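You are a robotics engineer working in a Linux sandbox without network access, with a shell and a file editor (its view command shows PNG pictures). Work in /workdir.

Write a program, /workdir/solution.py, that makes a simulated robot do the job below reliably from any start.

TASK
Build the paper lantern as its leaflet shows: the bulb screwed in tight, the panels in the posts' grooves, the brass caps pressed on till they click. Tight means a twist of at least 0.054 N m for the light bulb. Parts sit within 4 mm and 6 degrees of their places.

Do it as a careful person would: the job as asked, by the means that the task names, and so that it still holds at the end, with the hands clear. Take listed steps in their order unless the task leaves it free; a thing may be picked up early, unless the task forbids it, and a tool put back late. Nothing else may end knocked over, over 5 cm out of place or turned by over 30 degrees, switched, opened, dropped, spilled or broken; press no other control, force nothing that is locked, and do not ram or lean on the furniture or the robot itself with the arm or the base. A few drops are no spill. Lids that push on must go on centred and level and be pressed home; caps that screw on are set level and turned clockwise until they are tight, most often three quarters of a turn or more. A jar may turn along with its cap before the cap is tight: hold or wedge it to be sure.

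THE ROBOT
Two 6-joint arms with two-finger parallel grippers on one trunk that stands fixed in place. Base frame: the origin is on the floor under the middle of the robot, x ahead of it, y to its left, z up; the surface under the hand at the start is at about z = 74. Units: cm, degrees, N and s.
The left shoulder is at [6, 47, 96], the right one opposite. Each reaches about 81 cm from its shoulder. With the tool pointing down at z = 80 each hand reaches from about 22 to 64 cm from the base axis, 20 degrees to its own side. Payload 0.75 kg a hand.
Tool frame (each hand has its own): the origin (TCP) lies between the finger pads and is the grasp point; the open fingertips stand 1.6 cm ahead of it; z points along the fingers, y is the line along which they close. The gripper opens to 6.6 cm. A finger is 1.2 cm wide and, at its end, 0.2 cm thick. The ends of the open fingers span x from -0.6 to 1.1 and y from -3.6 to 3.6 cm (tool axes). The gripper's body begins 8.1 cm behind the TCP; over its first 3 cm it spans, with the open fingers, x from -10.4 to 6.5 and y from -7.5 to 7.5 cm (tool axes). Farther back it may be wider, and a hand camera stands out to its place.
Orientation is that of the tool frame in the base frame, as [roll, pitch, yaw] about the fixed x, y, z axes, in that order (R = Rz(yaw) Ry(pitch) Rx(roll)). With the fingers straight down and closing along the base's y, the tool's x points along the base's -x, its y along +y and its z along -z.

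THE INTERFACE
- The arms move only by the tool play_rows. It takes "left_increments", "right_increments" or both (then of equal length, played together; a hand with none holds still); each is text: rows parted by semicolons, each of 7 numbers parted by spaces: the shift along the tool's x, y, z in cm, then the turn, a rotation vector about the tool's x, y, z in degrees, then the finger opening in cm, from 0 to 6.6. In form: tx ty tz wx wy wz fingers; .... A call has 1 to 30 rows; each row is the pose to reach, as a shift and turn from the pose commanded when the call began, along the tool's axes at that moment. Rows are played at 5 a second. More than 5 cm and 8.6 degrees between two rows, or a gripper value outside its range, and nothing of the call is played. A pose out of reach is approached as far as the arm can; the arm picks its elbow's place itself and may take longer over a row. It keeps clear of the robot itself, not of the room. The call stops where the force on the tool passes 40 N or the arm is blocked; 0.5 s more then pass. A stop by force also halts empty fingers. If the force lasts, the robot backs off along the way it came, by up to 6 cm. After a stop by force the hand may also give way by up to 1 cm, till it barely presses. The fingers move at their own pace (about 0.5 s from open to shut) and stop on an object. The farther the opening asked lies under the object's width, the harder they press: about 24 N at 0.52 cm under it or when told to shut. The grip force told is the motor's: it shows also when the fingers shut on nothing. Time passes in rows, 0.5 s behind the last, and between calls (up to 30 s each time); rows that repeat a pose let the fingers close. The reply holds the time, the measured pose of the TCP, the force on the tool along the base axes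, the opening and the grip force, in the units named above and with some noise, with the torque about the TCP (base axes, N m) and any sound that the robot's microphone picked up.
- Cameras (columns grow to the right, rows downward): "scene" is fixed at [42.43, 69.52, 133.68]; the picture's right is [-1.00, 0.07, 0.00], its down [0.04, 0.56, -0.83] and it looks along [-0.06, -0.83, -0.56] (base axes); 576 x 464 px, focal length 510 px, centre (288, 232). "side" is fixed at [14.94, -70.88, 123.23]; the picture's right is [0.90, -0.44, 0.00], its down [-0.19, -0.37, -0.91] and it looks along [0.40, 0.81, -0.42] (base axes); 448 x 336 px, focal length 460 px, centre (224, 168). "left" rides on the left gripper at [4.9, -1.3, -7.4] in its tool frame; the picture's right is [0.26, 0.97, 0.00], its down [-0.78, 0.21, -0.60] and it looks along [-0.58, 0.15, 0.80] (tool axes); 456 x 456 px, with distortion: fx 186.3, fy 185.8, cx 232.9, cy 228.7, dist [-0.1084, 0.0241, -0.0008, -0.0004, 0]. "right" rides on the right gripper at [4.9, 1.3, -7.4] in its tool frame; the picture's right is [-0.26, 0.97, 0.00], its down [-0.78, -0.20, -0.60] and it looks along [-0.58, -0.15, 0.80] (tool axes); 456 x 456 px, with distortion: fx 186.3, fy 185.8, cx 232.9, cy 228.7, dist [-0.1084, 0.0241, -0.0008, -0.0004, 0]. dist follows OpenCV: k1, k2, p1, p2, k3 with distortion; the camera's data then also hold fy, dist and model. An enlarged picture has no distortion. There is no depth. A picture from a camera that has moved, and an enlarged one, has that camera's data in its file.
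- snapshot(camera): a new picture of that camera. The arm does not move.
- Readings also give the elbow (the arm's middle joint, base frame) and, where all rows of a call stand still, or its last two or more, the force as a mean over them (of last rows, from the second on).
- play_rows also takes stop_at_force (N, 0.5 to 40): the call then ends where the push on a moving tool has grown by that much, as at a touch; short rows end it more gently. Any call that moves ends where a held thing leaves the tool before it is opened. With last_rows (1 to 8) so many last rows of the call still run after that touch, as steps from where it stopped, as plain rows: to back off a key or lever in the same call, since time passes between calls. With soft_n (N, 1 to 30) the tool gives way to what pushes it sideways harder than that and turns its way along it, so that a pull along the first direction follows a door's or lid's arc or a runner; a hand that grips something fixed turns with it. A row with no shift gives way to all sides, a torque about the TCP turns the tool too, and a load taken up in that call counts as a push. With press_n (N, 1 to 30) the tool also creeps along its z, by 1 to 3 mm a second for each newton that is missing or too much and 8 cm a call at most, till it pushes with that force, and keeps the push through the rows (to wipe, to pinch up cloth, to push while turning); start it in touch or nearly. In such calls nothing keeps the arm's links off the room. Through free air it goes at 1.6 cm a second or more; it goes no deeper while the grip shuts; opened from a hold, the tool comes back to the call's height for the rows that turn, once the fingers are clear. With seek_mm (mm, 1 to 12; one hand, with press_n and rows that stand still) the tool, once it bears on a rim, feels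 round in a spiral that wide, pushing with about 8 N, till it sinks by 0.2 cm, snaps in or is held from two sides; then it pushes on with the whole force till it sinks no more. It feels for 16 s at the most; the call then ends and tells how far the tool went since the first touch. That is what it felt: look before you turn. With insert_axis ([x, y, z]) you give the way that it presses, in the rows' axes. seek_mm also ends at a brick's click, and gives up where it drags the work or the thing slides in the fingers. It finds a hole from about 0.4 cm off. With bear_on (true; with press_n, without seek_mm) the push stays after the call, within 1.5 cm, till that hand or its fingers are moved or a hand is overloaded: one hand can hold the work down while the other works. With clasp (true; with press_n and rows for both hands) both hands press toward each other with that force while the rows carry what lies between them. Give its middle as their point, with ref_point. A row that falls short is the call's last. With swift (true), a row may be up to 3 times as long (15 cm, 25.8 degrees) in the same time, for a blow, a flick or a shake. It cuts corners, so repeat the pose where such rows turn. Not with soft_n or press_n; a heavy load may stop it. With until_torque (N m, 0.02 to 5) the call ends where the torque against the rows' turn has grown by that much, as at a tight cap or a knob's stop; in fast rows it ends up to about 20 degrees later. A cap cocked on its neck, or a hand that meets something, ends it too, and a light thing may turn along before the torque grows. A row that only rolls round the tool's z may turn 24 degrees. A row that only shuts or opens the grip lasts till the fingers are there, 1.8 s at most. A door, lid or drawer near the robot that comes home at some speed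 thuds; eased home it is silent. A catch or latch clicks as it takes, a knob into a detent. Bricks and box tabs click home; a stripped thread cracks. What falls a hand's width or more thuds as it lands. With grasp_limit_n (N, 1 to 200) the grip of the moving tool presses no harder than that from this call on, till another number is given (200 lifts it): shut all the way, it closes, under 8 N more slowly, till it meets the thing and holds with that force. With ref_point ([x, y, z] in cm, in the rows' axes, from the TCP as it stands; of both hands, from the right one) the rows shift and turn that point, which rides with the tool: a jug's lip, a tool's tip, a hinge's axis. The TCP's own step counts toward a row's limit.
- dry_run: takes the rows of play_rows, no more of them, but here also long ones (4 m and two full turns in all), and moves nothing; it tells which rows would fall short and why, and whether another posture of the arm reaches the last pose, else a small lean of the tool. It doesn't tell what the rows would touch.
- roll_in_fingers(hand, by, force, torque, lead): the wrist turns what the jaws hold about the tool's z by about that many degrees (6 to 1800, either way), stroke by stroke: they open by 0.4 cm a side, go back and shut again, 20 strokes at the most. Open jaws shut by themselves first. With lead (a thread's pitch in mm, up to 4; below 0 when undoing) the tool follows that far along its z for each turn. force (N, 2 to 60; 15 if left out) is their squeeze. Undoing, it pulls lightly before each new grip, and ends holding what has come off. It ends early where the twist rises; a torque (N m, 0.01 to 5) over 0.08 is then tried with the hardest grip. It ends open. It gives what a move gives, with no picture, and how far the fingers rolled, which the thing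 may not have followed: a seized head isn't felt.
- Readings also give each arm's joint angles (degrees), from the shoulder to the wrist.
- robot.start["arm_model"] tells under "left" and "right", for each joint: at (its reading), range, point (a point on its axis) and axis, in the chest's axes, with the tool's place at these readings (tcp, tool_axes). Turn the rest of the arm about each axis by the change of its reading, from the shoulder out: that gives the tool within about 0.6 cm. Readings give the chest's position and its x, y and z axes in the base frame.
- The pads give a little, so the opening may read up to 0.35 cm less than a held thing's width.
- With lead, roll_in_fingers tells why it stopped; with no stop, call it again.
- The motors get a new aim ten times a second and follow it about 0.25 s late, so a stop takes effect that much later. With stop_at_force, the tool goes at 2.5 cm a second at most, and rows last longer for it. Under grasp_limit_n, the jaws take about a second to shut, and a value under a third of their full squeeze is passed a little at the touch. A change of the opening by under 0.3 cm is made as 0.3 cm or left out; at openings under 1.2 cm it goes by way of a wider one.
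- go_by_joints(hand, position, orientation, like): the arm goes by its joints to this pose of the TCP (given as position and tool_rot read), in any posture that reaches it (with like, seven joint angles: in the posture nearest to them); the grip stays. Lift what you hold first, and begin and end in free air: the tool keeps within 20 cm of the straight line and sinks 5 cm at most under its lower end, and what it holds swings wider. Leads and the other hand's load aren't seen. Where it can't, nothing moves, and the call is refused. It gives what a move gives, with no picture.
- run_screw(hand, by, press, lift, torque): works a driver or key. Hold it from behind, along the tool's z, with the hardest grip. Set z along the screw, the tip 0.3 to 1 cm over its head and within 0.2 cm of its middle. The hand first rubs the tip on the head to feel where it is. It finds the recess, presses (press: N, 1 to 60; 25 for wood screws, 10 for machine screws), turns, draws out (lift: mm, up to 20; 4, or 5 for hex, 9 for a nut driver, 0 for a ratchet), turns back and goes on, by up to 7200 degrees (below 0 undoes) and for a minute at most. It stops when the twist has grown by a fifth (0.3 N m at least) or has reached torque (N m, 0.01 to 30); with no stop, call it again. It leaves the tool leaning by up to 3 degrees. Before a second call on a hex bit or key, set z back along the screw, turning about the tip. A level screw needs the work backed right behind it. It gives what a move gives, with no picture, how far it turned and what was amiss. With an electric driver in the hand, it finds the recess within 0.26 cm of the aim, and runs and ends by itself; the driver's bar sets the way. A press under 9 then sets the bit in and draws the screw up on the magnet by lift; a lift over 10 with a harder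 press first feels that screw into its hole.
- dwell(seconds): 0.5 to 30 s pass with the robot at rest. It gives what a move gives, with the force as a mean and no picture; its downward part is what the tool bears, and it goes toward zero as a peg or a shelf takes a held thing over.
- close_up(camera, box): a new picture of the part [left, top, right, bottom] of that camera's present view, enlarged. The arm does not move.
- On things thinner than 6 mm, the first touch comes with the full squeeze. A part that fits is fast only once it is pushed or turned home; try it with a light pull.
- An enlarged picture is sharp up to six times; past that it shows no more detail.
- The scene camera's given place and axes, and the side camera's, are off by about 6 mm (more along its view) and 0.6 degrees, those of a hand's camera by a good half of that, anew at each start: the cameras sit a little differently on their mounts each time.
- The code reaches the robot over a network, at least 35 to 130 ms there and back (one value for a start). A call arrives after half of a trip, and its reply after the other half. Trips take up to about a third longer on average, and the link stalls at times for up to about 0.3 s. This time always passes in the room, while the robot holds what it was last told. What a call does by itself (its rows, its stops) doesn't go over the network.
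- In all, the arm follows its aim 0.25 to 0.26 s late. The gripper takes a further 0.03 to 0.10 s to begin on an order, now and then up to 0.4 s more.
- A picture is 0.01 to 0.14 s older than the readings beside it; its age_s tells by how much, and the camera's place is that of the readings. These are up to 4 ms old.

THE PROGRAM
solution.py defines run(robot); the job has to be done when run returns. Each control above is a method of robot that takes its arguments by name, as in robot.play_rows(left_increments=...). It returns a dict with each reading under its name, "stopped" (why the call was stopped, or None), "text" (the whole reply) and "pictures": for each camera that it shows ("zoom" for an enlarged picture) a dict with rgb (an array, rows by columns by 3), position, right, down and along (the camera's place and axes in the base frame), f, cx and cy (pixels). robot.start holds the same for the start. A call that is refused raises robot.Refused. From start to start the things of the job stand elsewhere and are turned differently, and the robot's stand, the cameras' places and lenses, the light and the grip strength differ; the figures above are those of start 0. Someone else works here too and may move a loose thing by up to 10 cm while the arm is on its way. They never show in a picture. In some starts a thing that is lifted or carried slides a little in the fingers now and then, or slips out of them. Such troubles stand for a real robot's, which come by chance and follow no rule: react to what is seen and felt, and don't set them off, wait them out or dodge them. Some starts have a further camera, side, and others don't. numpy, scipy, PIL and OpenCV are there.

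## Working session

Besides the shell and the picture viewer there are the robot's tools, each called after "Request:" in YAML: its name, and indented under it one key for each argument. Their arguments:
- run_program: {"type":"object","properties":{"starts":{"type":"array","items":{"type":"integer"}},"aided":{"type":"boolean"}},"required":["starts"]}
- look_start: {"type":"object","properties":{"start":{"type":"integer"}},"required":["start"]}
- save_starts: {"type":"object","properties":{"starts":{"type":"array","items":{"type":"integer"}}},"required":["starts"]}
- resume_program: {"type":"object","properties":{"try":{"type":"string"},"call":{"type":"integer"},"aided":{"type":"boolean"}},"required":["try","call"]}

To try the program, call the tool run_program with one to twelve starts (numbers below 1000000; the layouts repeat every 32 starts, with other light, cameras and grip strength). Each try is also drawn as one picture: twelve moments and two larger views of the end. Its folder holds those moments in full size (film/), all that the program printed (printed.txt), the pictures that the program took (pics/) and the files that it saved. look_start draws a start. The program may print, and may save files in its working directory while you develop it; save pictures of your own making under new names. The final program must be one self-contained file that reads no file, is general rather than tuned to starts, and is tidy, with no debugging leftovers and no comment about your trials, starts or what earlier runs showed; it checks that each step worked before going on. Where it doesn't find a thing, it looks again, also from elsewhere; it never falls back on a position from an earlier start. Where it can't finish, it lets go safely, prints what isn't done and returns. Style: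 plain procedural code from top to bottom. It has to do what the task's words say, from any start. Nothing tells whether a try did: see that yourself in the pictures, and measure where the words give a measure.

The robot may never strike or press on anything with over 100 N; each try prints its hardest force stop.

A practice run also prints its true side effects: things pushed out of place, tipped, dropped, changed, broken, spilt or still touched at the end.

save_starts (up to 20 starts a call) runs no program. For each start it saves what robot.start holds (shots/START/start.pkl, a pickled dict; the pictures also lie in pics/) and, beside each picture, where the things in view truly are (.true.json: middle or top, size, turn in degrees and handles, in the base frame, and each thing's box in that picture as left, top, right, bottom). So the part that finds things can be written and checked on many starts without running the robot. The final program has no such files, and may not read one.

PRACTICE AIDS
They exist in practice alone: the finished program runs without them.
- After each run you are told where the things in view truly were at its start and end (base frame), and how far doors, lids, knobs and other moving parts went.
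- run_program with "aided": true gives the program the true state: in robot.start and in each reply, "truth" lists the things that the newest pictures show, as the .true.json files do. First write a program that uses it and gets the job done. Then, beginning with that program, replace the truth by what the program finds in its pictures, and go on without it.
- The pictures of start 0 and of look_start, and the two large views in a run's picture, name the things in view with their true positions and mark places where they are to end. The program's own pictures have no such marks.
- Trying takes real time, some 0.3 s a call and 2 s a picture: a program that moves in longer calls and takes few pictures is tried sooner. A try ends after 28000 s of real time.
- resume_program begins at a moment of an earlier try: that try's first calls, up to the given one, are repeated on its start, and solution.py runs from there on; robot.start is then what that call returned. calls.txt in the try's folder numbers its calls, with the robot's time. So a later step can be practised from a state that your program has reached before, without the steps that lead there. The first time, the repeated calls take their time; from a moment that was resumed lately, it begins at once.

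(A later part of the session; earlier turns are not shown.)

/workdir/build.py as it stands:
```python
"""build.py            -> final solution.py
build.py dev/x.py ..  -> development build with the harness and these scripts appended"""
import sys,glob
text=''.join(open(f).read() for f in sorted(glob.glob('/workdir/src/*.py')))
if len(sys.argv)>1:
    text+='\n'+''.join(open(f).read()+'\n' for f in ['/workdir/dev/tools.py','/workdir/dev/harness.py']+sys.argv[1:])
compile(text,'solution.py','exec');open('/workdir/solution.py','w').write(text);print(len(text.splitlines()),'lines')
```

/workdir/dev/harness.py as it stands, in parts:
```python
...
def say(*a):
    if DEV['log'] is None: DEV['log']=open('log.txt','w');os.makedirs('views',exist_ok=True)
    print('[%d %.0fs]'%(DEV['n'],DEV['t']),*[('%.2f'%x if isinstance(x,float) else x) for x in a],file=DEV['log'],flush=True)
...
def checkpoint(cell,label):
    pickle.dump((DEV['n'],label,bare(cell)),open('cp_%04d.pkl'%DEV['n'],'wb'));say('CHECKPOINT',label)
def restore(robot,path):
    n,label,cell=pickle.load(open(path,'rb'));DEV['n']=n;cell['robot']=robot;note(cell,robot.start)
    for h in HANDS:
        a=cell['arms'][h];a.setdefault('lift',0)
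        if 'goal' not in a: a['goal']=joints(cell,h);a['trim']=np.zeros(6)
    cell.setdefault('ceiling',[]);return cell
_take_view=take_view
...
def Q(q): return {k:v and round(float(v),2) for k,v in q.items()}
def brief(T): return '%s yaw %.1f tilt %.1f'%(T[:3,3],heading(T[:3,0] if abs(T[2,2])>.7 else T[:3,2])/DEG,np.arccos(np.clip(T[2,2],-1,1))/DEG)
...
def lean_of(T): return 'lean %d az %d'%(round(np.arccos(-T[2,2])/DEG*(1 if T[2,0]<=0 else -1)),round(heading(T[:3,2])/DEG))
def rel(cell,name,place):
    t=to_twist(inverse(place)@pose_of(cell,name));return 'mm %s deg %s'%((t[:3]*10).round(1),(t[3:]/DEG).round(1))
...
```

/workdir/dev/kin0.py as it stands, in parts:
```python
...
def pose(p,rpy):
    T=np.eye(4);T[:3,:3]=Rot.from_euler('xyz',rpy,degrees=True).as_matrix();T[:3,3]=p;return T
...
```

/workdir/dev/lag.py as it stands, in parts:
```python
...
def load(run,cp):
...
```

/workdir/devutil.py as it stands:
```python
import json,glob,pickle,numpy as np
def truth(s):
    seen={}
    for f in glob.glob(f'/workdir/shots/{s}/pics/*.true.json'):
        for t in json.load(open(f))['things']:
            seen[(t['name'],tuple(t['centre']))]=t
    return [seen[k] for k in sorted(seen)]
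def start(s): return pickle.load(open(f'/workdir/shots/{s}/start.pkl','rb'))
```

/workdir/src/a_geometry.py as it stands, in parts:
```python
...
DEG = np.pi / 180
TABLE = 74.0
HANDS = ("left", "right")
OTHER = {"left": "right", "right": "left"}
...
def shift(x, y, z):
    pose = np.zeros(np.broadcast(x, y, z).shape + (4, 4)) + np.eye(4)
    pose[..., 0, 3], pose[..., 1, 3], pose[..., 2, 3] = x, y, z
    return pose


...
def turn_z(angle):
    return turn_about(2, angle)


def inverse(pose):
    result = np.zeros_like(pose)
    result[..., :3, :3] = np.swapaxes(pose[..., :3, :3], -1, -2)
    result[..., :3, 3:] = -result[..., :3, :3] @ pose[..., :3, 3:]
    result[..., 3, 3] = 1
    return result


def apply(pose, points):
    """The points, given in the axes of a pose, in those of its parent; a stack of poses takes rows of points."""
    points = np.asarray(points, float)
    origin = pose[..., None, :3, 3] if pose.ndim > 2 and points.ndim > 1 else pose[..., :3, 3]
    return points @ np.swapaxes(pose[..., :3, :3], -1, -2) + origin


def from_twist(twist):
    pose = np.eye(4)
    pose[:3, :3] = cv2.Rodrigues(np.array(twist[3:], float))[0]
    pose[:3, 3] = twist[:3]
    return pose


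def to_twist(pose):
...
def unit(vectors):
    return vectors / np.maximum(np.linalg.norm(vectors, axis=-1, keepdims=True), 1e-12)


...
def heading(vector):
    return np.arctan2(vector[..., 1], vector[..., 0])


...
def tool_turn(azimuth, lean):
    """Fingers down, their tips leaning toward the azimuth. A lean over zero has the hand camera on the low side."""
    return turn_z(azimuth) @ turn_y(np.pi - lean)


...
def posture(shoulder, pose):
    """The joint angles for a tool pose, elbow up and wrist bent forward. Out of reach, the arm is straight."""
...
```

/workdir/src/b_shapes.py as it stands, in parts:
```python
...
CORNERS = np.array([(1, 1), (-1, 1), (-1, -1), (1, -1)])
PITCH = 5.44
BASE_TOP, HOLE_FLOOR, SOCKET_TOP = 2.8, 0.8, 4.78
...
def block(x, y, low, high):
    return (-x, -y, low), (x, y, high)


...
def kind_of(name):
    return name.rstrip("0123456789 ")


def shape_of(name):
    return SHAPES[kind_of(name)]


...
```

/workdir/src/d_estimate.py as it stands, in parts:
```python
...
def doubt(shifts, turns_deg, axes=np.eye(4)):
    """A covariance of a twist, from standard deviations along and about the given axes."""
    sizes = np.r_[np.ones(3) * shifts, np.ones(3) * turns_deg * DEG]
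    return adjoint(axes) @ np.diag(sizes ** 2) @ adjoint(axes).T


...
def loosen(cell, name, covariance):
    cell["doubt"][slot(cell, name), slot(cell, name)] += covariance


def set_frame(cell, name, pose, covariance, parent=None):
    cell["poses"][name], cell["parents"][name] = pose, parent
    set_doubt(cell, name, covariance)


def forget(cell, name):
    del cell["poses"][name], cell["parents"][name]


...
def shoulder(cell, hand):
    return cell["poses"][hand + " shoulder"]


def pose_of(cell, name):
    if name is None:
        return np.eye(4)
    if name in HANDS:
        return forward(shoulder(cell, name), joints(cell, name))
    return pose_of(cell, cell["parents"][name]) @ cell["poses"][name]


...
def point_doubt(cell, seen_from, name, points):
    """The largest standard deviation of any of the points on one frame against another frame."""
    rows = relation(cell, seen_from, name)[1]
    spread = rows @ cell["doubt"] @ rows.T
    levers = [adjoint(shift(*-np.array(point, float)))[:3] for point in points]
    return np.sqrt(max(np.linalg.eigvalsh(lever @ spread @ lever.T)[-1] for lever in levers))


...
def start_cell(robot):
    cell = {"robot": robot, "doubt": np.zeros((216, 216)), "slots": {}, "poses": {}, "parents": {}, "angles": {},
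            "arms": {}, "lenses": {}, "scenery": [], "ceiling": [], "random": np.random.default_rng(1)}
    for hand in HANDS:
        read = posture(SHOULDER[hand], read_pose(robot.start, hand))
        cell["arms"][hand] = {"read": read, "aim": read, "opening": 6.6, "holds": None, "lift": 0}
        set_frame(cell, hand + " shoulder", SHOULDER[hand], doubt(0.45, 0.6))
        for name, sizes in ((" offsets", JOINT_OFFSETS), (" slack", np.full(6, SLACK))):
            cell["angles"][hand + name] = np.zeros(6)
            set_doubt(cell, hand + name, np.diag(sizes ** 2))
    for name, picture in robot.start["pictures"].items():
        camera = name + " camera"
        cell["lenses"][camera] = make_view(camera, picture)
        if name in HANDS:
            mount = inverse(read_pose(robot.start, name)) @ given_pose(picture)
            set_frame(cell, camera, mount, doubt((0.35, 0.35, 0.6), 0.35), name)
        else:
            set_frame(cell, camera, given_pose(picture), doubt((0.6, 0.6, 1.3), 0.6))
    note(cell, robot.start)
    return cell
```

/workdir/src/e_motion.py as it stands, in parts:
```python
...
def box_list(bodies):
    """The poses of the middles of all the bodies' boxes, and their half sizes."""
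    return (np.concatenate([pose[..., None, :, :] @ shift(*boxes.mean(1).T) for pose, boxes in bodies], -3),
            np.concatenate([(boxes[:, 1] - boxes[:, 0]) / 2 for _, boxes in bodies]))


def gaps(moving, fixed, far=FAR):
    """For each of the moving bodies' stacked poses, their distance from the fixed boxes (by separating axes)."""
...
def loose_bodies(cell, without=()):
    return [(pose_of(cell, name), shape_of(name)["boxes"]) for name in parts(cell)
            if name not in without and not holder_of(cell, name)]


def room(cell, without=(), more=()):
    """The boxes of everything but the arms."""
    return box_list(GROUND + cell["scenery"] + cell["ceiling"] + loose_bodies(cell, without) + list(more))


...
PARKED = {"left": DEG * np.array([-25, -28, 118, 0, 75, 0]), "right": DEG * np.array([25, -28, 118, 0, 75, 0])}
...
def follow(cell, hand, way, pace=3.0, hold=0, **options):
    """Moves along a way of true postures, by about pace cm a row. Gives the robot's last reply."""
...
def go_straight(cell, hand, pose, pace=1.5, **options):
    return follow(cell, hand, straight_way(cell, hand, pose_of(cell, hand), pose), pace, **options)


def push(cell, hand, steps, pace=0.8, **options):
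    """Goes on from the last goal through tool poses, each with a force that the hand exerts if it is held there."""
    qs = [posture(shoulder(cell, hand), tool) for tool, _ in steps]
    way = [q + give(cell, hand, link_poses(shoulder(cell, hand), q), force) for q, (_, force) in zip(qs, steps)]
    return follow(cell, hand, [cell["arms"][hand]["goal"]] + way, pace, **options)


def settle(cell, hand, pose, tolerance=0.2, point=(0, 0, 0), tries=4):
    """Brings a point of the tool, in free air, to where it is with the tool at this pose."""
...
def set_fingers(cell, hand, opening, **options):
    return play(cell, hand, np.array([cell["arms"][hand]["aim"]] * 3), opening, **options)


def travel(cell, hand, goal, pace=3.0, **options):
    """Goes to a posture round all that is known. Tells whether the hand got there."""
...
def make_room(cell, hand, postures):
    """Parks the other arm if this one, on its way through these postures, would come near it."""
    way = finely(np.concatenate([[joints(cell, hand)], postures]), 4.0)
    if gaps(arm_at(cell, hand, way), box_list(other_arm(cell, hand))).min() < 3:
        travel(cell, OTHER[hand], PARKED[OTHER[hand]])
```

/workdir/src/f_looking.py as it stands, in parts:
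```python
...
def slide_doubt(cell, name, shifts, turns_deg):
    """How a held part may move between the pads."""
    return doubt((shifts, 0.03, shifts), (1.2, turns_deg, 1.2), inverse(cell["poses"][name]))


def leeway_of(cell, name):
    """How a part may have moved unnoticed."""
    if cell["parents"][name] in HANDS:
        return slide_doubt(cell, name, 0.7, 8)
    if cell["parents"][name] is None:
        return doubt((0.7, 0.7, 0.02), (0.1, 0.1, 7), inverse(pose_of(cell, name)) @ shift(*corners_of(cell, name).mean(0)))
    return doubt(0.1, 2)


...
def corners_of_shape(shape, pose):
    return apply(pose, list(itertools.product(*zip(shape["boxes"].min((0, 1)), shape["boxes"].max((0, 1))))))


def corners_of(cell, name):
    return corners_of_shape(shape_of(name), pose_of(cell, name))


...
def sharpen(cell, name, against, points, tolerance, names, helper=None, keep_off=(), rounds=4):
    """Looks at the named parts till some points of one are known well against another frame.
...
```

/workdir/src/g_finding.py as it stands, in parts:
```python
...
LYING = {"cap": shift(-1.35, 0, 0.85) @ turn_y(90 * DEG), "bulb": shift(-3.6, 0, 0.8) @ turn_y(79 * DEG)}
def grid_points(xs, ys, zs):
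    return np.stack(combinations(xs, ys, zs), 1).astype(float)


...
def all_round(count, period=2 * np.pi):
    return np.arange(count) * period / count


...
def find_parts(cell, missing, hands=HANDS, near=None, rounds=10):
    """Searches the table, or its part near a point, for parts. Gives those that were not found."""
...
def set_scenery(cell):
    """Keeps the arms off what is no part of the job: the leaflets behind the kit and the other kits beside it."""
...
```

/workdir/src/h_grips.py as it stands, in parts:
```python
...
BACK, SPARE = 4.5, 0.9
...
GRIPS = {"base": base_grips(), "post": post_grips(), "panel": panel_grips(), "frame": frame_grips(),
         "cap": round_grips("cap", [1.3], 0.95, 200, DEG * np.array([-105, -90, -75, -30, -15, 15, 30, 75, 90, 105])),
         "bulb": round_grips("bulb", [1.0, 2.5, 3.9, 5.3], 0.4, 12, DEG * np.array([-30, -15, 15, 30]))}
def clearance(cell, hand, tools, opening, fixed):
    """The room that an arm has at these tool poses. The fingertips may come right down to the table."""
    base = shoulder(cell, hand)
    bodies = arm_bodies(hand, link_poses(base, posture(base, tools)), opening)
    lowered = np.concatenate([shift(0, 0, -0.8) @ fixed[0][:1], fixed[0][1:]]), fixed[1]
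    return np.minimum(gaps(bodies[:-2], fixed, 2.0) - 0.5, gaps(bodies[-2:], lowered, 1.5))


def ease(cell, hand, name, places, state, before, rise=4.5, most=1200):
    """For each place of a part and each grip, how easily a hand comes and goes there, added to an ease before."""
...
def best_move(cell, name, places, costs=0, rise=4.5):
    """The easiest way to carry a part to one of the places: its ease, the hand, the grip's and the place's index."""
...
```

View /tmp/m.png

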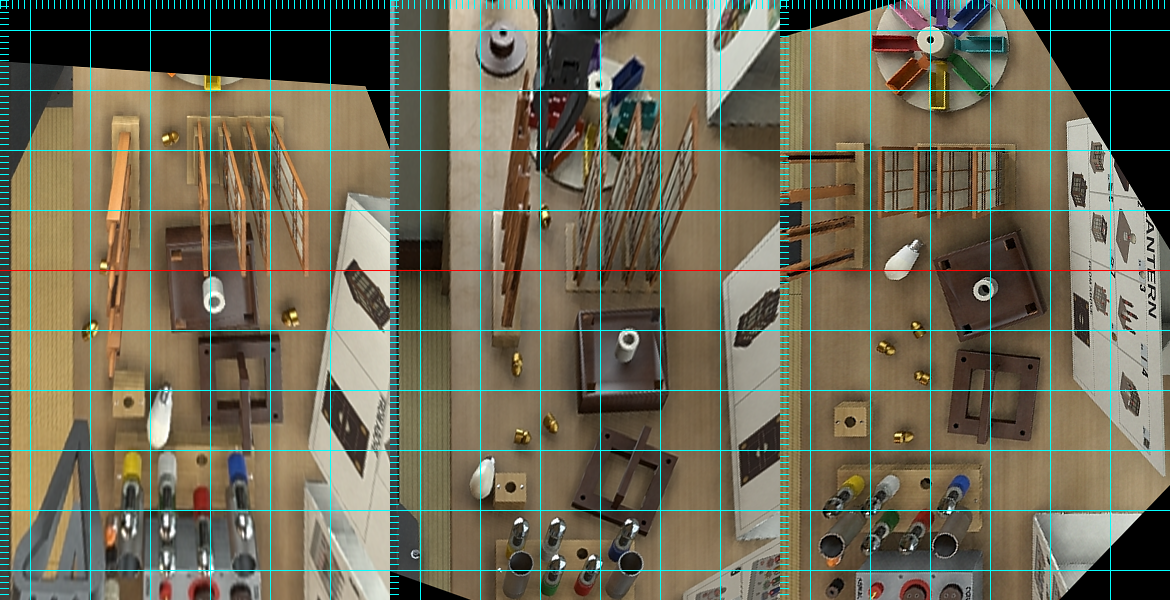

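```bash
cd /workdir && cat > src/i_handling.py <<'E'


# ---------------------------------------------------------------- taking, carrying and letting go
# A step that cannot go on raises a RuntimeError that says why; it is then begun again from how things are.

WEIGHT = {"base": 4.0, "frame": 1.0}
RESTS = {"cap": np.r_[turn_z(all_round(12)) @ LYING["cap"], turn_z(all_round(12))],
         "bulb": turn_z(all_round(12)) @ LYING["bulb"], "frame": turn_z(all_round(12)), "base": turn_z(all_round(12))}


def insist(condition, trouble):
    if not condition:
        raise RuntimeError(trouble)


def go_to(cell, hand, tool, **options):
    """Brings the tool to a pose through free air, with the other arm out of the way."""
    q = posture(shoulder(cell, hand), tool)
    make_room(cell, hand, [q])
    insist(travel(cell, hand, q, **options) or (
        travel(cell, OTHER[hand], PARKED[OTHER[hand]]) and travel(cell, hand, q, **options)), "no free way")


def widest_opening(cell, hand, name, tool, width):
    """An opening that leaves the fingers as much room outside as inside."""
    spares = np.arange(SPARE, 2.3, 0.2)
    free = clearance(cell, hand, np.array([tool] * len(spares)), width + spares, room(cell, [name]))
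    return min(6.6, width + spares[np.argmax(np.minimum(free + 0.1, spares / 2) + 0.05 * spares)])


def reach_for(cell, hand, name, grip, width):
    """Looks at a part once more from close by and puts the open fingers round it."""
    planned = pose_of(cell, name) @ grip
    go_to(cell, hand, planned @ shift(0, 0, -BACK), opening=widest_opening(cell, hand, name, planned, width), hold=1)
    seen = sharpen(cell, name, hand, [grip[:3, 3]], 0.12, [name], rounds=3)[name]
    if not seen and cell["parents"][name] is None:
        lose(cell, name)
    insist(seen, f"{name} is not where it was")
    tool = pose_of(cell, name) @ grip
    insist(np.linalg.norm(tool[:3, 3] - planned[:3, 3]) < 1.5, f"{name} has moved")
    make_room(cell, hand, [posture(shoulder(cell, hand), tool)])
    settle(cell, hand, tool @ shift(0, 0, -2.8), 0.25)
    settle(cell, hand, tool, 0.2, tries=2)


def pick_up(cell, hand, name, grip, rise=4.5):
    holding, arm = GRIPS[kind_of(name)], cell["arms"][hand]
    taken, held, width = (holding[key][grip] for key in ("taken", "held", "width"))
    reach_for(cell, hand, name, taken, width)
    tool = pose_of(cell, name) @ taken
    set_fingers(cell, hand, 0, grasp_limit_n=holding["squeeze"])
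    miss = to_twist(inverse(pose_of(cell, hand)) @ tool) * (1, 0, 1, 0, 1, 0)
    set_frame(cell, name, from_twist(miss) @ inverse(held), doubt(0.01, 0.1), hand)
    loosen(cell, name, slide_doubt(cell, name, 0.15, 2))
    arm.update(holds=name, lift=WEIGHT.get(name, 0))
    go_straight(cell, hand, shift(0, 0, rise) @ pose_of(cell, hand), 1.2)


def let_go(cell, hand, pose, covariance, parent=None):
    """Opens the fingers and draws back. The part is taken to be at this pose."""
    arm = cell["arms"][hand]
    name, tool = arm["holds"], pose_of(cell, hand)
    arm.update(holds=None, lift=0)
    set_frame(cell, name, pose, covariance, parent)
    set_fingers(cell, hand, widest_opening(cell, hand, name, tool, arm["width"] + 0.2))
    go_straight(cell, hand, tool @ shift(0, 0, -BACK))


def tool_for(cell, hand, place):
    """The tool's pose that brings the held part to a place."""
    return place @ inverse(cell["poses"][cell["arms"][hand]["holds"]])


def bring_over(cell, hand, place, rise=4.5):
    go_to(cell, hand, tool_for(cell, hand, shift(0, 0, rise) @ place), hold=1)
    make_room(cell, hand, [posture(shoulder(cell, hand), tool_for(cell, hand, place))])


def hover(cell, hand, place, tolerance=0.2, tries=3):
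    """Brings the held part to a place in free air."""
    settle(cell, hand, tool_for(cell, hand, place), tolerance, cell["poses"][cell["arms"][hand]["holds"]][:3, 3], tries)


def ease_in(cell, hand, *steps, pace=0.8):
    """Goes on through places of the held part, each with the force that it exerts if it is held up there."""
    return push(cell, hand, [(tool_for(cell, hand, place), force) for place, force in steps], pace)


def line_up(cell, hand, onto, points, tolerance, others=(), **options):
    """Looks at the held part, and at what it goes onto, till some points of it are known well against that."""
    name = cell["arms"][hand]["holds"]
    loosen(cell, name, slide_doubt(cell, name, 0.15, 3))
    if onto:
        loosen(cell, "base", doubt((0.1, 0.1, 0), (0, 0, 0.7)))
    names = [onto] * bool(onto) + list(others) + [name]
    seen = sharpen(cell, name, onto, points, tolerance, names, **options)
    if not seen[name]:
        loosen(cell, name, slide_doubt(cell, name, 0.5, 20))
        seen = sharpen(cell, name, onto, points, tolerance, names, helper=OTHER[hand])
    insist(seen[name], f"{name} is not seen in the hand")
    return seen


def put_down(cell, hand, place):
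    name = cell["arms"][hand]["holds"]
    bring_over(cell, hand, place)
    line_up(cell, hand, None, [(0, 0, 0)], 0.15, rounds=2)
    hover(cell, hand, shift(0, 0, 1.2) @ place, 0.3)
    ease_in(cell, hand, (place, -(1 + cell["arms"][hand]["lift"]) * Z))
    let_go(cell, hand, place, resting_doubt(name, place, 0.4, 6))
    sharpen(cell, name, hand, [(0, 0, 0)], 0.15, [name], rounds=2)


def table_spots(cell, step):
    """Points of the table before the leaflets that things may be put on."""
    return apply(pose_of(cell, "post rack"), grid_points(np.arange(-5, 27, step), np.arange(-39, 9, step), [0]))


def resting_places(cell, name, count=14):
    """Poses at which a part may be put down, at spots that are well clear of everything."""
    spots = cell["random"].permutation(table_spots(cell, 1.5))
    fixed = box_list(cell["scenery"] + loose_bodies(cell, [name]) + cell["reserved"])
    free = np.minimum(gaps([(shift(*spots.T), np.array([block(0.1, 0.1, 0, 3)]))], fixed, 12.0), 12)
    size = np.linalg.norm(corners_of_shape(shape_of(name), RESTS[kind_of(name)][0])[:, :2], axis=1).max()
    chosen = []
    for spot in spots[np.argsort(-np.minimum(free, size + 4.5), kind="stable")][:max(30, (free > size + 1.5).sum())]:
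        if len(chosen) < count and all(np.linalg.norm(spot - other) > 4 for other in chosen):
            chosen.append(spot)
    places = (shift(*np.array(chosen).T)[:, None] @ RESTS[kind_of(name)]).reshape(-1, 4, 4)
    return places[gaps([(places, shape_of(name)["boxes"])], fixed) > 1.2]


def onward_ease(cell, name, places, goals, rise):
    """How easily a part could be carried from each of the places to one of the goals."""
    result = np.full(len(places), -np.inf)
    for hand in HANDS:
        at_goal = ease(cell, hand, name, goals, "held", -GRIPS[kind_of(name)]["cost"], rise).max(0)
        result = np.maximum(result, ease(cell, hand, name, places, "taken", at_goal, most=4000).max(1))
    return result


def fetch(cell, name, goals, rise=4.5):
    """Takes a part so that it can be brought to one of the goals, if need be by way of a place on the table.

    Gives the hand that has it and the goal's index.
    """
    for _ in range(3):
        insist(name in cell["poses"] or not find_parts(cell, [name], near=cell["lost"][name]), f"{name} is not found")
        score, hand, grip, goal = best_move(cell, name, goals, rise=rise)
        relay = (-np.inf,)
        if score < -5 and kind_of(name) in RESTS:
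            places = resting_places(cell, name)
            relay = best_move(cell, name, places, 3 - np.maximum(onward_ease(cell, name, places, goals, rise), -30))
        insist(max(score, relay[0]) > -np.inf, f"{name} is out of reach")
        if score >= relay[0]:
            pick_up(cell, hand, name, grip)
            return hand, goal
        pick_up(cell, relay[1], name, relay[2])
        put_down(cell, relay[1], places[relay[3]])
    raise RuntimeError(f"{name} cannot be brought to its place")
E
cat > src/j_steps.py <<'E'


# ---------------------------------------------------------------- the bulb

def seat(cell, local):
    """A pose that is given in the base's axes, or a stack of them."""
    return pose_of(cell, "base") @ local


def depth_at(cell, name, place):
    """How far the origin of a part lies below a place."""
    return -(inverse(place) @ pose_of(cell, name))[2, 3]


def set_bulb(cell):
    mouths = shift(0, 0, SOCKET_TOP) @ turn_z(all_round(24))
    hand, k = fetch(cell, "bulb", seat(cell, shift(0, 0, -0.8) @ mouths), 5.3)
    bring_over(cell, hand, seat(cell, mouths[k]), 3)
    for _ in range(5):
        line_up(cell, hand, "base", [(0, 0, 0)], 0.06)
        mouth = seat(cell, mouths[k])
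        hover(cell, hand, shift(0, 0, 0.5) @ mouth, 0.15)
        ease_in(cell, hand, (shift(0, 0, -0.9) @ mouth, -2 * Z))
        line_up(cell, hand, "base", [(0, 0, 0)], 0.1)
        inside = inverse(seat(cell, mouths[k])) @ pose_of(cell, "bulb")
        if inside[2, 3] < -0.4 and np.hypot(*inside[:2, 3]) < 0.4:
            let_go(cell, hand, shift(0, 0, inside[2, 3]) @ mouths[k], doubt(0.1, 4), "base")
            return
        ease_in(cell, hand, (shift(0, 0, 2) @ mouth, 0 * Z))
    raise RuntimeError("the bulb does not go into its socket")


# ---------------------------------------------------------------- the posts

def post_place(corner):
    """In the base's axes: a post at a corner, its grooves facing its neighbours."""
    return shift(*PITCH * CORNERS[corner], HOLE_FLOOR) @ turn_z(np.pi + corner * np.pi / 2)


def tipped_post(hole, side, inset, height):
    """A post that leans toward one corner of its hole, its lowest point inset from that corner and at a height."""
    lowest = np.r_[0.8 * side, 0]
    lean = from_twist(np.r_[0, 0, 0, 8 * DEG * unit(np.cross(Z, lowest))])
    return hole @ shift(*(0.8 - inset) * side, height) @ lean @ shift(*-lowest)


def set_post(cell, name, corner):
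    """Dips a corner of the post's foot into the hole, draws it into the hole's corner and rights the post there."""
    hand, _ = fetch(cell, name, seat(cell, post_place(corner))[None])
    bring_over(cell, hand, seat(cell, post_place(corner)), 5)
    for attempt in range(8):
        hole = seat(cell, post_place(corner))
        side = CORNERS[np.argsort(CORNERS @ (inverse(hole) @ pose_of(cell, hand))[:2, 2], kind="stable")[attempt % 2]]
        go_straight(cell, hand, tool_for(cell, hand, tipped_post(hole, side, 0.3, 3)), hold=1)
        line_up(cell, hand, "base", [(0, 0, 0)], 0.05)
        hole = seat(cell, post_place(corner))
        draw = hole[:3, :2] @ unit(side)
        hover(cell, hand, tipped_post(hole, side, 0.3, 2.5))
        ease_in(cell, hand, (tipped_post(hole, side, 0.25, 1.85), -0.8 * Z), (tipped_post(hole, side, 0, 1.6), 0.8 * draw - 1.2 * Z))
        ease_in(cell, hand, (shift(0, 0, 1.5) @ hole, 0.4 * draw - 1.5 * Z))
        if depth_at(cell, name, hole) > -1.65:
            ease_in(cell, hand, (shift(0, 0, 0.8) @ hole, -1.5 * Z))
        if depth_at(cell, name, hole) > -1.2:
            ease_in(cell, hand, (hole, -3 * Z))
            line_up(cell, hand, "base", [(0, 0, 0)], 0.1)
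            if depth_at(cell, name, seat(cell, post_place(corner))) > -0.3:
                let_go(cell, hand, post_place(corner), doubt((0.03, 0.03, 0.1), (0.7, 0.7, 1)), "base")
                return
        ease_in(cell, hand, (shift(0, 0, 3) @ hole, 0 * Z))
    raise RuntimeError(f"{name} does not go into its hole")
E
python3 - <<'E'
import re
p='/workdir/src/d_estimate.py';s=open(p).read()
s=s.replace('''def forget(cell, name):
    del cell["poses"][name], cell["parents"][name]
''','''def lose(cell, name):
    """Forgets where a part is, all but the spot to begin the search at."""
    cell["lost"][name] = np.r_[pose_of(cell, name)[:2, 3], TABLE]
    del cell["poses"][name], cell["parents"][name]
''')
s=s.replace('"scenery": [], "ceiling": [], "random"','"scenery": [], "ceiling": [], "reserved": [], "lost": {},\n            "random"')
open(p,'w').write(s)
p='/workdir/src/f_looking.py';s=open(p).read()
s=s.replace('''def leeway_of(cell, name):''','''def resting_doubt(name, pose, shifts, turn_deg):
    """How a part may move on the table."""
    middle = shift(*corners_of_shape(shape_of(name), pose).mean(0))
    return doubt((shifts, shifts, 0.02), (0.1, 0.1, turn_deg), inverse(pose) @ middle) + doubt(0.03, 2) * (kind_of(name) in LYING)


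def leeway_of(cell, name):''')
s=s.replace('''return doubt((0.7, 0.7, 0.02), (0.1, 0.1, 7), inverse(pose_of(cell, name)) @ shift(*corners_of(cell, name).mean(0)))''','''return resting_doubt(name, pose_of(cell, name), 0.7, 7)''')
open(p,'w').write(s)
p='/workdir/dev/harness.py';s=open(p).read()
s=s.replace("cell.setdefault('ceiling',[]);return cell","cell.setdefault('ceiling',[]);cell.setdefault('reserved',[]);cell.setdefault('lost',{});return cell")
s+='''
def traced(name,show=None,after=None):
    f=globals()[name]
    def g(cell,*a,**k):
        if show: say(name,*show(cell,*a,**k))
        r=f(cell,*a,**k)
        if after: say('  ->',name,*after(r,cell,*a,**k))
        return r
    globals()[name]=g
def held(cell,h): return cell['arms'][h]['holds']
traced('pick_up',lambda c,h,n,g,*a:(h,n,lean_of(pose_of(c,n)@GRIPS[kind_of(n)]['taken'][g]),'at',GRIPS[kind_of(n)]['held'][g][:3,3],brief(pose_of(c,n))),lambda r,c,h,*a:('width',c['arms'][h]['width']))
traced('put_down',lambda c,h,p:(h,brief(p)))
traced('let_go',lambda c,h,*a:(h,held(c,h),brief(pose_of(c,held(c,h))),lean_of(pose_of(c,h))))
traced('hover',None,lambda r,c,h,p,*a,**k:(rel(c,held(c,h),p),))
traced('ease_in',None,lambda r,c,h,*s,**k:(rel(c,held(c,h),s[-1][0]),'F',s[-1][1],'read',c['arms'][h]['force']))
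traced('line_up',None,lambda r,c,h,onto,pts,*a,**k:(Q(r),'sd %.3f'%point_doubt(c,onto,held(c,h),pts),rel(c,held(c,h),pose_of(c,onto))))
traced('best_move',None,lambda r,c,n,p,*a,**k:(n,len(p),'places',r))
'''
open(p,'w').write(s)
E
cat > dev/e5.py <<'E'
@guarded
def run(robot):
    cell=restore(robot,'/workdir/runs/011_start0/cp_0069.pkl');set_scenery(cell)
    set_bulb(cell);checkpoint(cell,'bulb set')
    for i in range(2): say(Q(sharpen(cell,'bulb','base',[(0,0,7)],.02,['base','bulb'])),rel(cell,'bulb',pose_of(cell,'base')))
    checkpoint(cell,'bulb seen')
E
python3 build.py dev/e5.py; grep -n "forget" src/*.py
```

```text
1851 lines
```

Request:
resume_program:
  try: "011_start0"
  call: 69

```text
start 0: the program ran to its end; ended at 235 s after 37 calls; force stops 0; side effects: none; picture: runs/015_start0/film.png
truly, at the start (base frame, cm): lantern base middle [49.4, 0.5, 76.4], turned 94.0 degrees; lantern post middle [35.5, 23.3, 82.8], turned -90.0 degrees; lantern post middle [35.5, 18.1, 82.8], turned 90.0 degrees; lantern post middle [35.5, 12.9, 82.8], turned 0.0 degrees; lantern post middle [35.5, 7.7, 82.8], turned -90.0 degrees; paper panel middle [47.3, 20.0, 81.1], turned -90.0 degrees; paper panel middle [51.7, 20.0, 81.1], turned -90.0 degrees; paper panel middle [55.3, 20.0, 81.1], turned -90.0 degrees; paper panel middle [59.7, 20.0, 81.1], turned -90.0 degrees; lantern top frame middle [54.3, -17.5, 76.3], turned -88.0 degrees; light bulb middle [41.3, -21.4, 75.5], turned 72.0 degrees; brass post cap middle [32.6, 1.3, 74.8], turned -7.0 degrees; brass post cap middle [42.9, 22.5, 74.8], turned 21.0 degrees; brass post cap middle [29.8, -8.8, 74.8], turned 36.0 degrees; brass post cap middle [62.2, -6.9, 74.8], turned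 -163.0 degrees; yellow valve middle [36.6, -29.3, 78.2], turned -90.0 degrees
truly, at the end (base frame, cm): lantern base middle [45.5, 6.2, 76.4], turned 88.0 degrees; lantern post middle [35.5, 23.3, 82.8], turned -90.0 degrees; lantern post middle [35.5, 18.1, 82.8], turned 90.0 degrees; lantern post middle [35.5, 12.9, 82.8], turned 0.0 degrees; lantern post middle [35.5, 7.7, 82.8], turned -90.0 degrees; paper panel middle [47.3, 20.0, 81.1], turned -90.0 degrees; paper panel middle [51.7, 20.0, 81.1], turned -90.0 degrees; paper panel middle [55.3, 20.0, 81.1], turned -90.0 degrees; paper panel middle [59.7, 20.0, 81.1], turned -90.0 degrees; lantern top frame middle [54.3, -17.5, 76.3], turned -88.0 degrees; light bulb middle [45.5, 6.2, 81.5], turned -82.0 degrees; brass post cap middle [32.6, 1.3, 74.8], turned -7.0 degrees; brass post cap middle [42.9, 22.5, 74.8], turned 21.0 degrees; brass post cap middle [29.8, -8.8, 74.8], turned 36.0 degrees; brass post cap middle [62.2, -6.9, 74.8], turned -163.0 degrees; white valve middle [42.2, -29.3, 78.2], turned -90.0 degrees
```

```bash
cd /workdir && ./lg 015 see; ls runs/015_start0/views/*.jpg
```

```text
== /workdir/runs/015_start0/log.txt
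[69 0s]   -> best_move bulb 24 places ((-inf), 'left', np.int64(0), np.int64(0))
[69 0s]   -> best_move bulb 36 places ((-4.899844470325508), 'right', np.int64(3308), np.int64(24))
[69 0s] pick_up right bulb lean -5 az -173 at [-0.34  0.    5.66] [ 42.41 -17.99  74.8 ] yaw -108.0 tilt 79.0
[72 184s]    see 72 right bulb q0.66 n219 s1  [-0.17 -0.15 -0.05] [-0.1  0.7 -0. ]
[76 191s]   -> pick_up width 3.56
[76 191s] put_down right [35.9 -8.5 74.8] yaw 0.0 tilt 79.0
[78 195s]    see 78 right bulb q0.13 n194 s6 REJECTED [ 0.04  0.32 -0.23] [ 2.5  0.5 -0. ]
[79 195s]    see 79 side bulb q0.55 n121 s4 WIDER [-1.54  0.03 -0.14] [ 0.8 17.6  0. ]
[79 195s]   -> line_up {'bulb': 0.55} sd 0.191 mm [353.8 -84.5 807.7] deg [ 0.6 96.6 -0.5]
[80 199s]   -> hover mm [-0.8  0.  -0.1] deg [ 0.1  0.2 -0.1]
[81 200s]   -> ease_in mm [ 0.9 -1.  -1.7] deg [-0.1  0.  -0.1] F [-0. -0. -1.] read [-2.2 -3.2  3. ]
[81 200s] let_go right bulb [35.75 -8.6  74.68] yaw 0.1 tilt 79.0 lean 18 az -1
[84 204s]    see 84 right bulb q0.19 n232 s2 REJECTED [0.16 0.18 0.34] [ 4.   1.5 -0.7]
[85 204s]    see 85 side bulb q0.34 n153 s2 REJECTED [0.03 0.33 0.09] [ 8.  -1.2 -1.3]
[85 204s]   -> best_move bulb 24 places ((0.0), 'right', np.int64(1952), np.int64(0))
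[85 204s] pick_up right bulb lean -9 az 180 at [-0.27  0.    5.72] [35.9 -8.5 74.8] yaw 0.0 tilt 79.0
[87 208s]    see 87 right bulb q0.23 n211 s2 REJECTED [0.04 0.39 0.11] [ 7.3  0.4 -1.2]
[88 208s]    see 88 side bulb q0.49 n163 s17  [-0.03  1.63  0.43] [20.3  0.8 -4.1]
[89 208s]    see 89 scene bulb q0.52 n145 s13  [0.08 0.22 0.04] [ 2.5 -0.4 -0.1]
[93 217s]   -> pick_up width 3.28
[96 225s]    see 96 right base q0.68 n482 s2  [-0.03  0.05  0.  ] [-0.2  0.1  0.1]
[96 225s]    see 96 right bulb q0.66 n97 s3  [-0.13 -0.04 -0.07] [ 0.3  2.7 -0.2]
[96 225s]   -> line_up {'base': 0.68, 'bulb': 0.66} sd 0.046 mm [-2.  -0.3 75.7] deg [ 0.5  2.8 -0.3]
[98 228s]   -> hover mm [-0.1 -0.1  0.3] deg [-0.2 -0.3 -0. ]
[99 229s]   -> ease_in mm [-0.1  0.1 -0.4] deg [-0.2  0.4  0. ] F [-0. -0. -2.] read [-5.  -4.   6.1]
[100 229s]    see 100 right base q0.70 n474 s3  [ 0.15 -0.01 -0.03] [ 0.  -0.1 -0.4]
[100 229s]    see 100 right bulb q0.64 n74 s1  [-0.13  0.06  0.11] [0.6 0.3 0.1]
[100 229s]   -> line_up {'base': 0.7, 'bulb': 0.64} sd 0.096 mm [-2.8  0.9 39.9] deg [0.4 0.8 0.5]
[100 229s] let_go right bulb [45.41  6.27 77.98] yaw 88.1 tilt 0.8 lean 72 az 88
[102 233s] CHECKPOINT bulb set
[103 233s]    see 103 right base q0.63 n273 s7  [-0.06  0.04  0.01] [-0.   0.1  0.4]
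[103 233s]    see 103 right bulb q0.66 n63 s1  [-0.07  0.01 -0.09] [1.1 0.1 0.1]
[104 233s]    see 104 scene base q0.61 n597 s11  [-0.17  0.01  0.01] [ 0.1 -0.1  0.2]
[104 233s]    see 104 scene bulb q0.63 n112 s12  [ 0.03  0.03 -0.01] [-0.5  0.5  0.8]
[104 233s] {'base': 0.63, 'bulb': 0.66} mm [-0.5  0.2 38.8] deg [0.7 0.6 0.8]
[105 233s]    see 105 right base q0.63 n273 s2  [-0.    0.01  0.  ] [-0.   0.1  0. ]
[105 233s]    see 105 right bulb q0.64 n62 s2  [-0.01 -0.01 -0.01] [ 0.1  0.  -0.1]
[106 233s]    see 106 scene base q0.65 n604 s2  [-0.02 -0.01 -0.  ] [ 0. -0.  0.]
[106 233s]    see 106 scene bulb q0.62 n110 s4  [0.01 0.02 0.  ] [-0.   0.1 -2.7]
[106 233s] {'base': 0.65, 'bulb': 0.64} mm [-0.6  0.3 38.7] deg [ 0.7  0.7 -2. ]
[106 233s] CHECKPOINT bulb seen
[106 233s] END real 121s cpu 7s
runs/015_start0/views/0072.jpg
runs/015_start0/views/0078.jpg
runs/015_start0/views/0079.jpg
runs/015_start0/views/0084.jpg
runs/015_start0/views/0085.jpg
runs/015_start0/views/0087.jpg
runs/015_start0/views/0088.jpg
runs/015_start0/views/0089.jpg
runs/015_start0/views/0096.jpg
runs/015_start0/views/0100.jpg
runs/015_start0/views/0103.jpg
runs/015_start0/views/0104.jpg
runs/015_start0/views/0105.jpg
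runs/015_start0/views/0106.jpg
```

```bash
cd /workdir && cat > mv <<'E'
#!/usr/bin/env python3
# mv RUN cols size n n n ... : montage of logged views -> /tmp/m.png
import sys,glob,numpy as np,cv2
from PIL import Image
run,cols,size=sys.argv[1],int(sys.argv[2]),int(sys.argv[3]);ims=[]
for n in sys.argv[4:]:
    raw=n.endswith('r');n=int(n.rstrip('r'))
    if raw:
        import pickle;im=pickle.load(open(glob.glob(f'/workdir/runs/{run}*/views/{n:04d}.pkl')[0],'rb'))[1]['rgb']
    else: im=np.array(Image.open(glob.glob(f'/workdir/runs/{run}*/views/{n:04d}.jpg')[0]))
    s=size/max(im.shape[:2]);im=cv2.resize(im,None,fx=s,fy=s,interpolation=cv2.INTER_AREA if s<1 else cv2.INTER_CUBIC);cv2.putText(im,str(n),(3,14),0,.5,(255,255,0),1);ims.append(im)
h=max(i.shape[0] for i in ims);w=max(i.shape[1] for i in ims);W=np.zeros((h*((len(ims)+cols-1)//cols),w*cols,3),np.uint8)
for k,i in enumerate(ims): W[k//cols*h:k//cols*h+i.shape[0],k%cols*w:k%cols*w+i.shape[1]]=i
Image.fromarray(W).save('/tmp/m.png')
E
mv mv vw; chmod +x vw; ./vw 015 4 300 72 78 79 84 87 88 96 104
```

```text
(no output)
```

View /tmp/m.png

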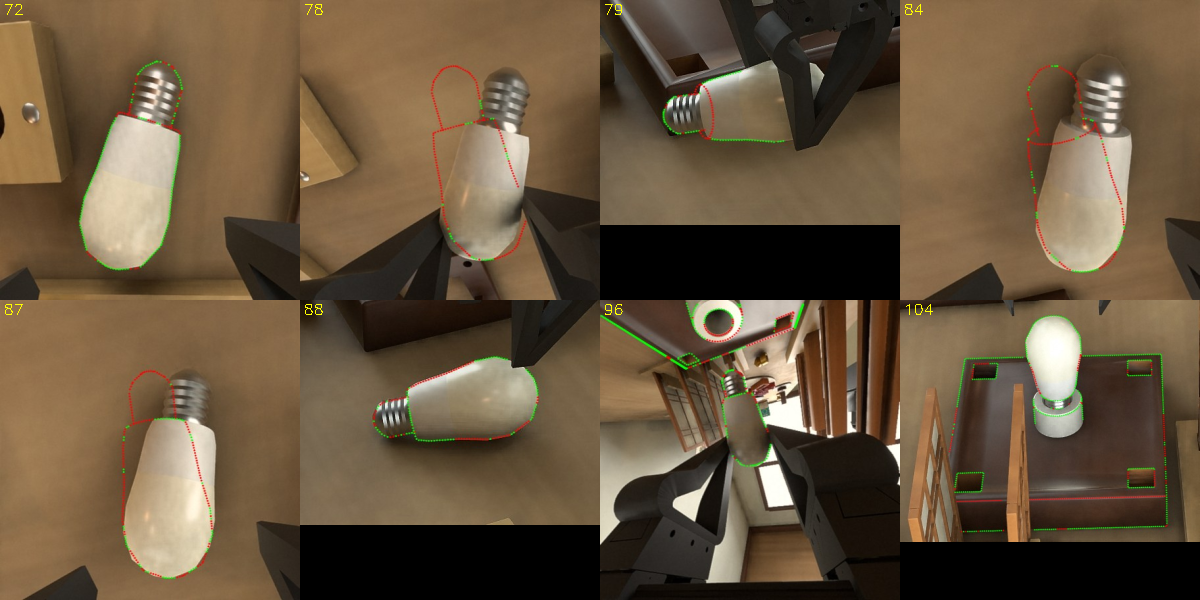

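```bash
cd /workdir && cat > dev/e6.py <<'E'
@guarded
def run(robot):
    cell=restore(robot,'/workdir/runs/015_start0/cp_0106.pkl');h='left';arm=cell['arms'][h]
    B=pose_of(cell,'bulb');grip=inverse(B)@shift(*apply(B,(0,0,5.0)))@tool_turn(-150*DEG,0)
    say(posture(shoulder(cell,h),B@grip)/DEG)
    reach_for(cell,h,'bulb',grip,3.5);checkpoint(cell,'round bulb')
    T0=pose_of(cell,h);q0=arm['goal'].copy();tight=0
    for stroke in range(14):
        set_fingers(cell,h,0,grasp_limit_n=12);T=pose_of(cell,h);out=[]
        for k in range(1,7):
            r=push(cell,h,[(T@turn_z(k*15*DEG),-1.5*Z)],pace=5,hold=2)
            out.append('%.2f/%.2f'%(r[h+'_ft_torque'][2],(arm['aim'][5]-arm['read'][5])/DEG))
        say('stroke',stroke,'w',arm['width'],'z %.2f'%pose_of(cell,h)[2,3],*out)
        set_fingers(cell,h,4.6);loosen(cell,'base',doubt((.1,.1,0),(0,0,5)));loosen(cell,'bulb',doubt((.02,.02,.2),(1,1,0)))
        follow(cell,h,[arm['goal'],q0],pace=8)
        say(Q(sharpen(cell,'bulb','base',[(0,0,7)],.05,['base','bulb'],rounds=2)),rel(cell,'bulb',pose_of(cell,'base')),brief(pose_of(cell,'base')))
        if abs(heading(pose_of(cell,'base')[:3,0])/DEG-88)>4: break
    checkpoint(cell,'screwed')
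E
python3 build.py dev/e6.py
```

```text
1863 lines
```

Request:
resume_program:
  try: "015_start0"
  call: 106

```text
start 0: the program ran to its end; ended at 270 s after 15 calls; force stops 0; side effects: none; picture: runs/016_start0/film.png
truly, at the start (base frame, cm): lantern base middle [49.4, 0.5, 76.4], turned 94.0 degrees; lantern post middle [35.5, 23.3, 82.8], turned -90.0 degrees; lantern post middle [35.5, 18.1, 82.8], turned 90.0 degrees; lantern post middle [35.5, 12.9, 82.8], turned 0.0 degrees; lantern post middle [35.5, 7.7, 82.8], turned -90.0 degrees; paper panel middle [47.3, 20.0, 81.1], turned -90.0 degrees; paper panel middle [51.7, 20.0, 81.1], turned -90.0 degrees; paper panel middle [55.3, 20.0, 81.1], turned -90.0 degrees; paper panel middle [59.7, 20.0, 81.1], turned -90.0 degrees; lantern top frame middle [54.3, -17.5, 76.3], turned -88.0 degrees; light bulb middle [41.3, -21.4, 75.5], turned 72.0 degrees; brass post cap middle [32.6, 1.3, 74.8], turned -7.0 degrees; brass post cap middle [42.9, 22.5, 74.8], turned 21.0 degrees; brass post cap middle [29.8, -8.8, 74.8], turned 36.0 degrees; brass post cap middle [62.2, -6.9, 74.8], turned -163.0 degrees; yellow valve middle [36.6, -29.3, 78.2], turned -90.0 degrees
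truly, at the end (base frame, cm): lantern base middle [45.5, 6.2, 76.4], turned 88.0 degrees; lantern post middle [35.5, 23.3, 82.8], turned -90.0 degrees; lantern post middle [35.5, 18.1, 82.8], turned 90.0 degrees; lantern post middle [35.5, 12.9, 82.8], turned 0.0 degrees; lantern post middle [35.5, 7.7, 82.8], turned -90.0 degrees; paper panel middle [47.3, 20.0, 81.1], turned -90.0 degrees; paper panel middle [51.7, 20.0, 81.1], turned -90.0 degrees; paper panel middle [55.3, 20.0, 81.1], turned -90.0 degrees; paper panel middle [59.7, 20.0, 81.1], turned -90.0 degrees; lantern top frame middle [54.3, -17.5, 76.3], turned -88.0 degrees; light bulb middle [45.5, 6.2, 81.5], turned -174.0 degrees; brass post cap middle [32.6, 1.3, 74.8], turned -7.0 degrees; brass post cap middle [42.9, 22.5, 74.8], turned 21.0 degrees; brass post cap middle [29.8, -8.8, 74.8], turned 36.0 degrees; brass post cap middle [62.2, -6.9, 74.8], turned -163.0 degrees; tube shield middle [36.6, -34.8, 78.3], turned 90.0 degrees
llow
    return play(cell, hand, np.stack([np.interp(places, along, joint) for joint in np.array(aims).T], 1), **options)
  File "solution.py", line 873, in play
    reply = note(cell, cell["robot"].play_rows(**{hand + "_increments": text}, **options))
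                       ~~~~~~~~~~~~~~~~~~~~~~~^^^^^^^^^^^^^^^^^^^^^^^^^^^^^^^^^^^^^^^^^^^
  File "solution.py", line 1773, in call
    try: r=getattr(s.r,k)(**kw)
           ~~~~~~~~~~~~~~^^^^^^
           ~~~~~~~~~~~~^^
Refused: row 3 steps farther than a row can; nothing moved
```

```bash
cd /workdir && ./lg 016 | grep -v "hover"; head -3 runs/015_start0/calls.txt | cut -c1-200;  grep -n "^10[4-8]\|^ *[0-9]*\b" runs/015_start0/calls.txt | tail -2 | cut -c1-200
```

```text
== /workdir/runs/016_start0/log.txt
[106 0s] [-45.45  52.43  50.37  -0.13  77.01 104.52]
[111 249s] CHECKPOINT round bulb
[119 268s] stroke 0 w 3.06 z 82.30 0.03/0.20 0.05/-0.02 0.03/0.49 0.04/0.52 0.05/3.12 -0.04/2.26
[120 270s] REFUSED play_rows row 3 steps farther than a row can; nothing moved
[120 270s] Traceback (most recent call last):
  File "solution.py", line 1812, in run
    try: f(Proxy(robot))
         ~^^^^^^^^^^^^^^
  File "solution.py", line 1859, in run
    follow(cell,h,[arm['goal'],q0],pace=8)
    ~~~~~~^^^^^^^^^^^^^^^^^^^^^^^^^^^^^^^^
  File "solution.py", line 913, in follow
    return play(cell, hand, np.stack([np.interp(places, along, joint) for joint in np.array(aims).T], 1), **options)
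  File "solution.py", line 873, in play
    reply = note(cell, cell["robot"].play_rows(**{hand + "_increments": text}, **options))
                       ~~~~~~~~~~~~~~~~~~~~~~~^^^^^^^^^^^^^^^^^^^^^^^^^^^^^^^^^^^^^^^^^^^
  File "solution.py", line 1773, in call
    try: r=getattr(s.r,k)(**kw)
           ~~~~~~~~~~~~~~^^^^^^
           ~~~~~~~~~~~~^^
Refused: row 3 steps farther than a row can; nothing moved

[120 270s] END real 125s cpu 1s
1 0.8 s go_by_joints
2 1.7 s go_by_joints
3 3.8 s play_rows
105:105 234.4 s close_up
106:106 234.7 s close_up
```

```bash
cd /workdir && sed -i 's/tool_turn(-150\*DEG,0)/tool_turn(15*DEG,0)/; s/range(1,7)/range(1,9)/; s/pace=5,hold=2/pace=3,hold=2/; s/pace=8/pace=3/' dev/e6.py && python3 build.py dev/e6.py
```

```text
1863 lines
```

Request:
resume_program:
  try: "015_start0"
  call: 106

```text
start 0: the program ran to its end; ended at 337 s after 53 calls; force stops 0; side effects: lantern bulb is still touched; picture: runs/017_start0/film.png
truly, at the start (base frame, cm): lantern base middle [49.4, 0.5, 76.4], turned 94.0 degrees; lantern post middle [35.5, 23.3, 82.8], turned -90.0 degrees; lantern post middle [35.5, 18.1, 82.8], turned 90.0 degrees; lantern post middle [35.5, 12.9, 82.8], turned 0.0 degrees; lantern post middle [35.5, 7.7, 82.8], turned -90.0 degrees; paper panel middle [47.3, 20.0, 81.1], turned -90.0 degrees; paper panel middle [51.7, 20.0, 81.1], turned -90.0 degrees; paper panel middle [55.3, 20.0, 81.1], turned -90.0 degrees; paper panel middle [59.7, 20.0, 81.1], turned -90.0 degrees; lantern top frame middle [54.3, -17.5, 76.3], turned -88.0 degrees; light bulb middle [41.3, -21.4, 75.5], turned 72.0 degrees; brass post cap middle [32.6, 1.3, 74.8], turned -7.0 degrees; brass post cap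 middle [42.9, 22.5, 74.8], turned 21.0 degrees; brass post cap middle [29.8, -8.8, 74.8], turned 36.0 degrees; brass post cap middle [62.2, -6.9, 74.8], turned -163.0 degrees; yellow valve middle [36.6, -29.3, 78.2], turned -90.0 degrees
truly, at the end (base frame, cm): lantern base middle [46.1, 7.3, 76.4], turned 80.0 degrees; lantern post middle [35.5, 23.3, 82.8], turned -90.0 degrees; lantern post middle [35.5, 18.1, 82.8], turned 90.0 degrees; lantern post middle [35.5, 12.9, 82.8], turned 0.0 degrees; lantern post middle [35.5, 7.7, 82.8], turned -90.0 degrees; paper panel middle [47.3, 20.0, 81.1], turned -90.0 degrees; paper panel middle [51.7, 20.0, 81.1], turned -90.0 degrees; paper panel middle [55.3, 20.0, 81.1], turned -90.0 degrees; paper panel middle [59.7, 20.0, 81.1], turned -90.0 degrees; lantern top frame middle [54.3, -17.5, 76.3], turned -88.0 degrees; light bulb middle [46.1, 7.3, 81.2], turned -136.0 degrees; brass post cap middle [32.6, 1.3, 74.8], turned -7.0 degrees; brass post cap middle [42.9, 22.5, 74.8], turned 21.0 degrees; brass post cap middle [29.8, -8.8, 74.8], turned 36.0 degrees; brass post cap middle [62.2, -6.9, 74.8], turned -163.0 degrees; tube shield middle [36.6, -34.8, 78.3], turned 90.0 degrees
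```

```bash
cd /workdir && ./lg 017
```

```text
== /workdir/runs/017_start0/log.txt
[106 0s] [-45.45  52.43  50.37  -0.13  77.01 -60.48]
[111 247s] CHECKPOINT round bulb
[120 262s] stroke 0 w 3.04 z 82.17 0.00/0.49 0.03/0.53 0.03/0.40 0.02/0.17 0.03/0.30 -0.02/0.35 0.00/0.10 0.04/0.05
[123 270s] {'base': 0.9, 'bulb': 0.86} mm [-0.2  0.3 38.2] deg [ 0.  -0.  -2.2] [45.5   6.41 74.02] yaw 88.2 tilt 0.1
[132 285s] stroke 1 w 3.28 z 82.81 0.02/0.17 0.00/0.35 0.06/0.44 0.02/0.13 0.02/0.40 0.06/0.04 0.02/0.15 0.05/0.37
[135 292s] {'base': 0.89, 'bulb': 0.81} mm [-0.2  0.3 37.2] deg [ 0.2 -0.  -2.3] [45.53  6.37 74.02] yaw 88.2 tilt 0.1
[144 308s] stroke 2 w 3.36 z 82.89 0.04/0.37 0.04/0.04 0.05/0.44 0.01/0.13 0.02/0.07 0.03/0.26 -0.02/-0.09 0.02/0.45
[147 314s] {'base': 0.7, 'bulb': 0.88} mm [-0.4  0.6 36.4] deg [-0.6  0.2 -2.2] [45.28  6.64 74.02] yaw 85.7 tilt 0.1
[156 330s] stroke 3 w 3.38 z 83.78 0.05/0.20 0.03/0.44 0.03/0.13 0.07/0.46 0.03/0.43 0.02/0.42 0.04/0.58 0.00/0.09
[159 336s]    see 159 left base q0.92 n243 s3 WIDER [ 0.84 -0.88 -0.01] [ 0.  0. -6.]
[159 336s] {'base': 0.92, 'bulb': 0.9} mm [-0.4  0.7 36. ] deg [ 0.4  0.4 -2.3] [46.2   7.39 74.02] yaw 79.7 tilt 0.1
[159 336s] CHECKPOINT screwed
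[159 336s] END real 162s cpu 2s
```

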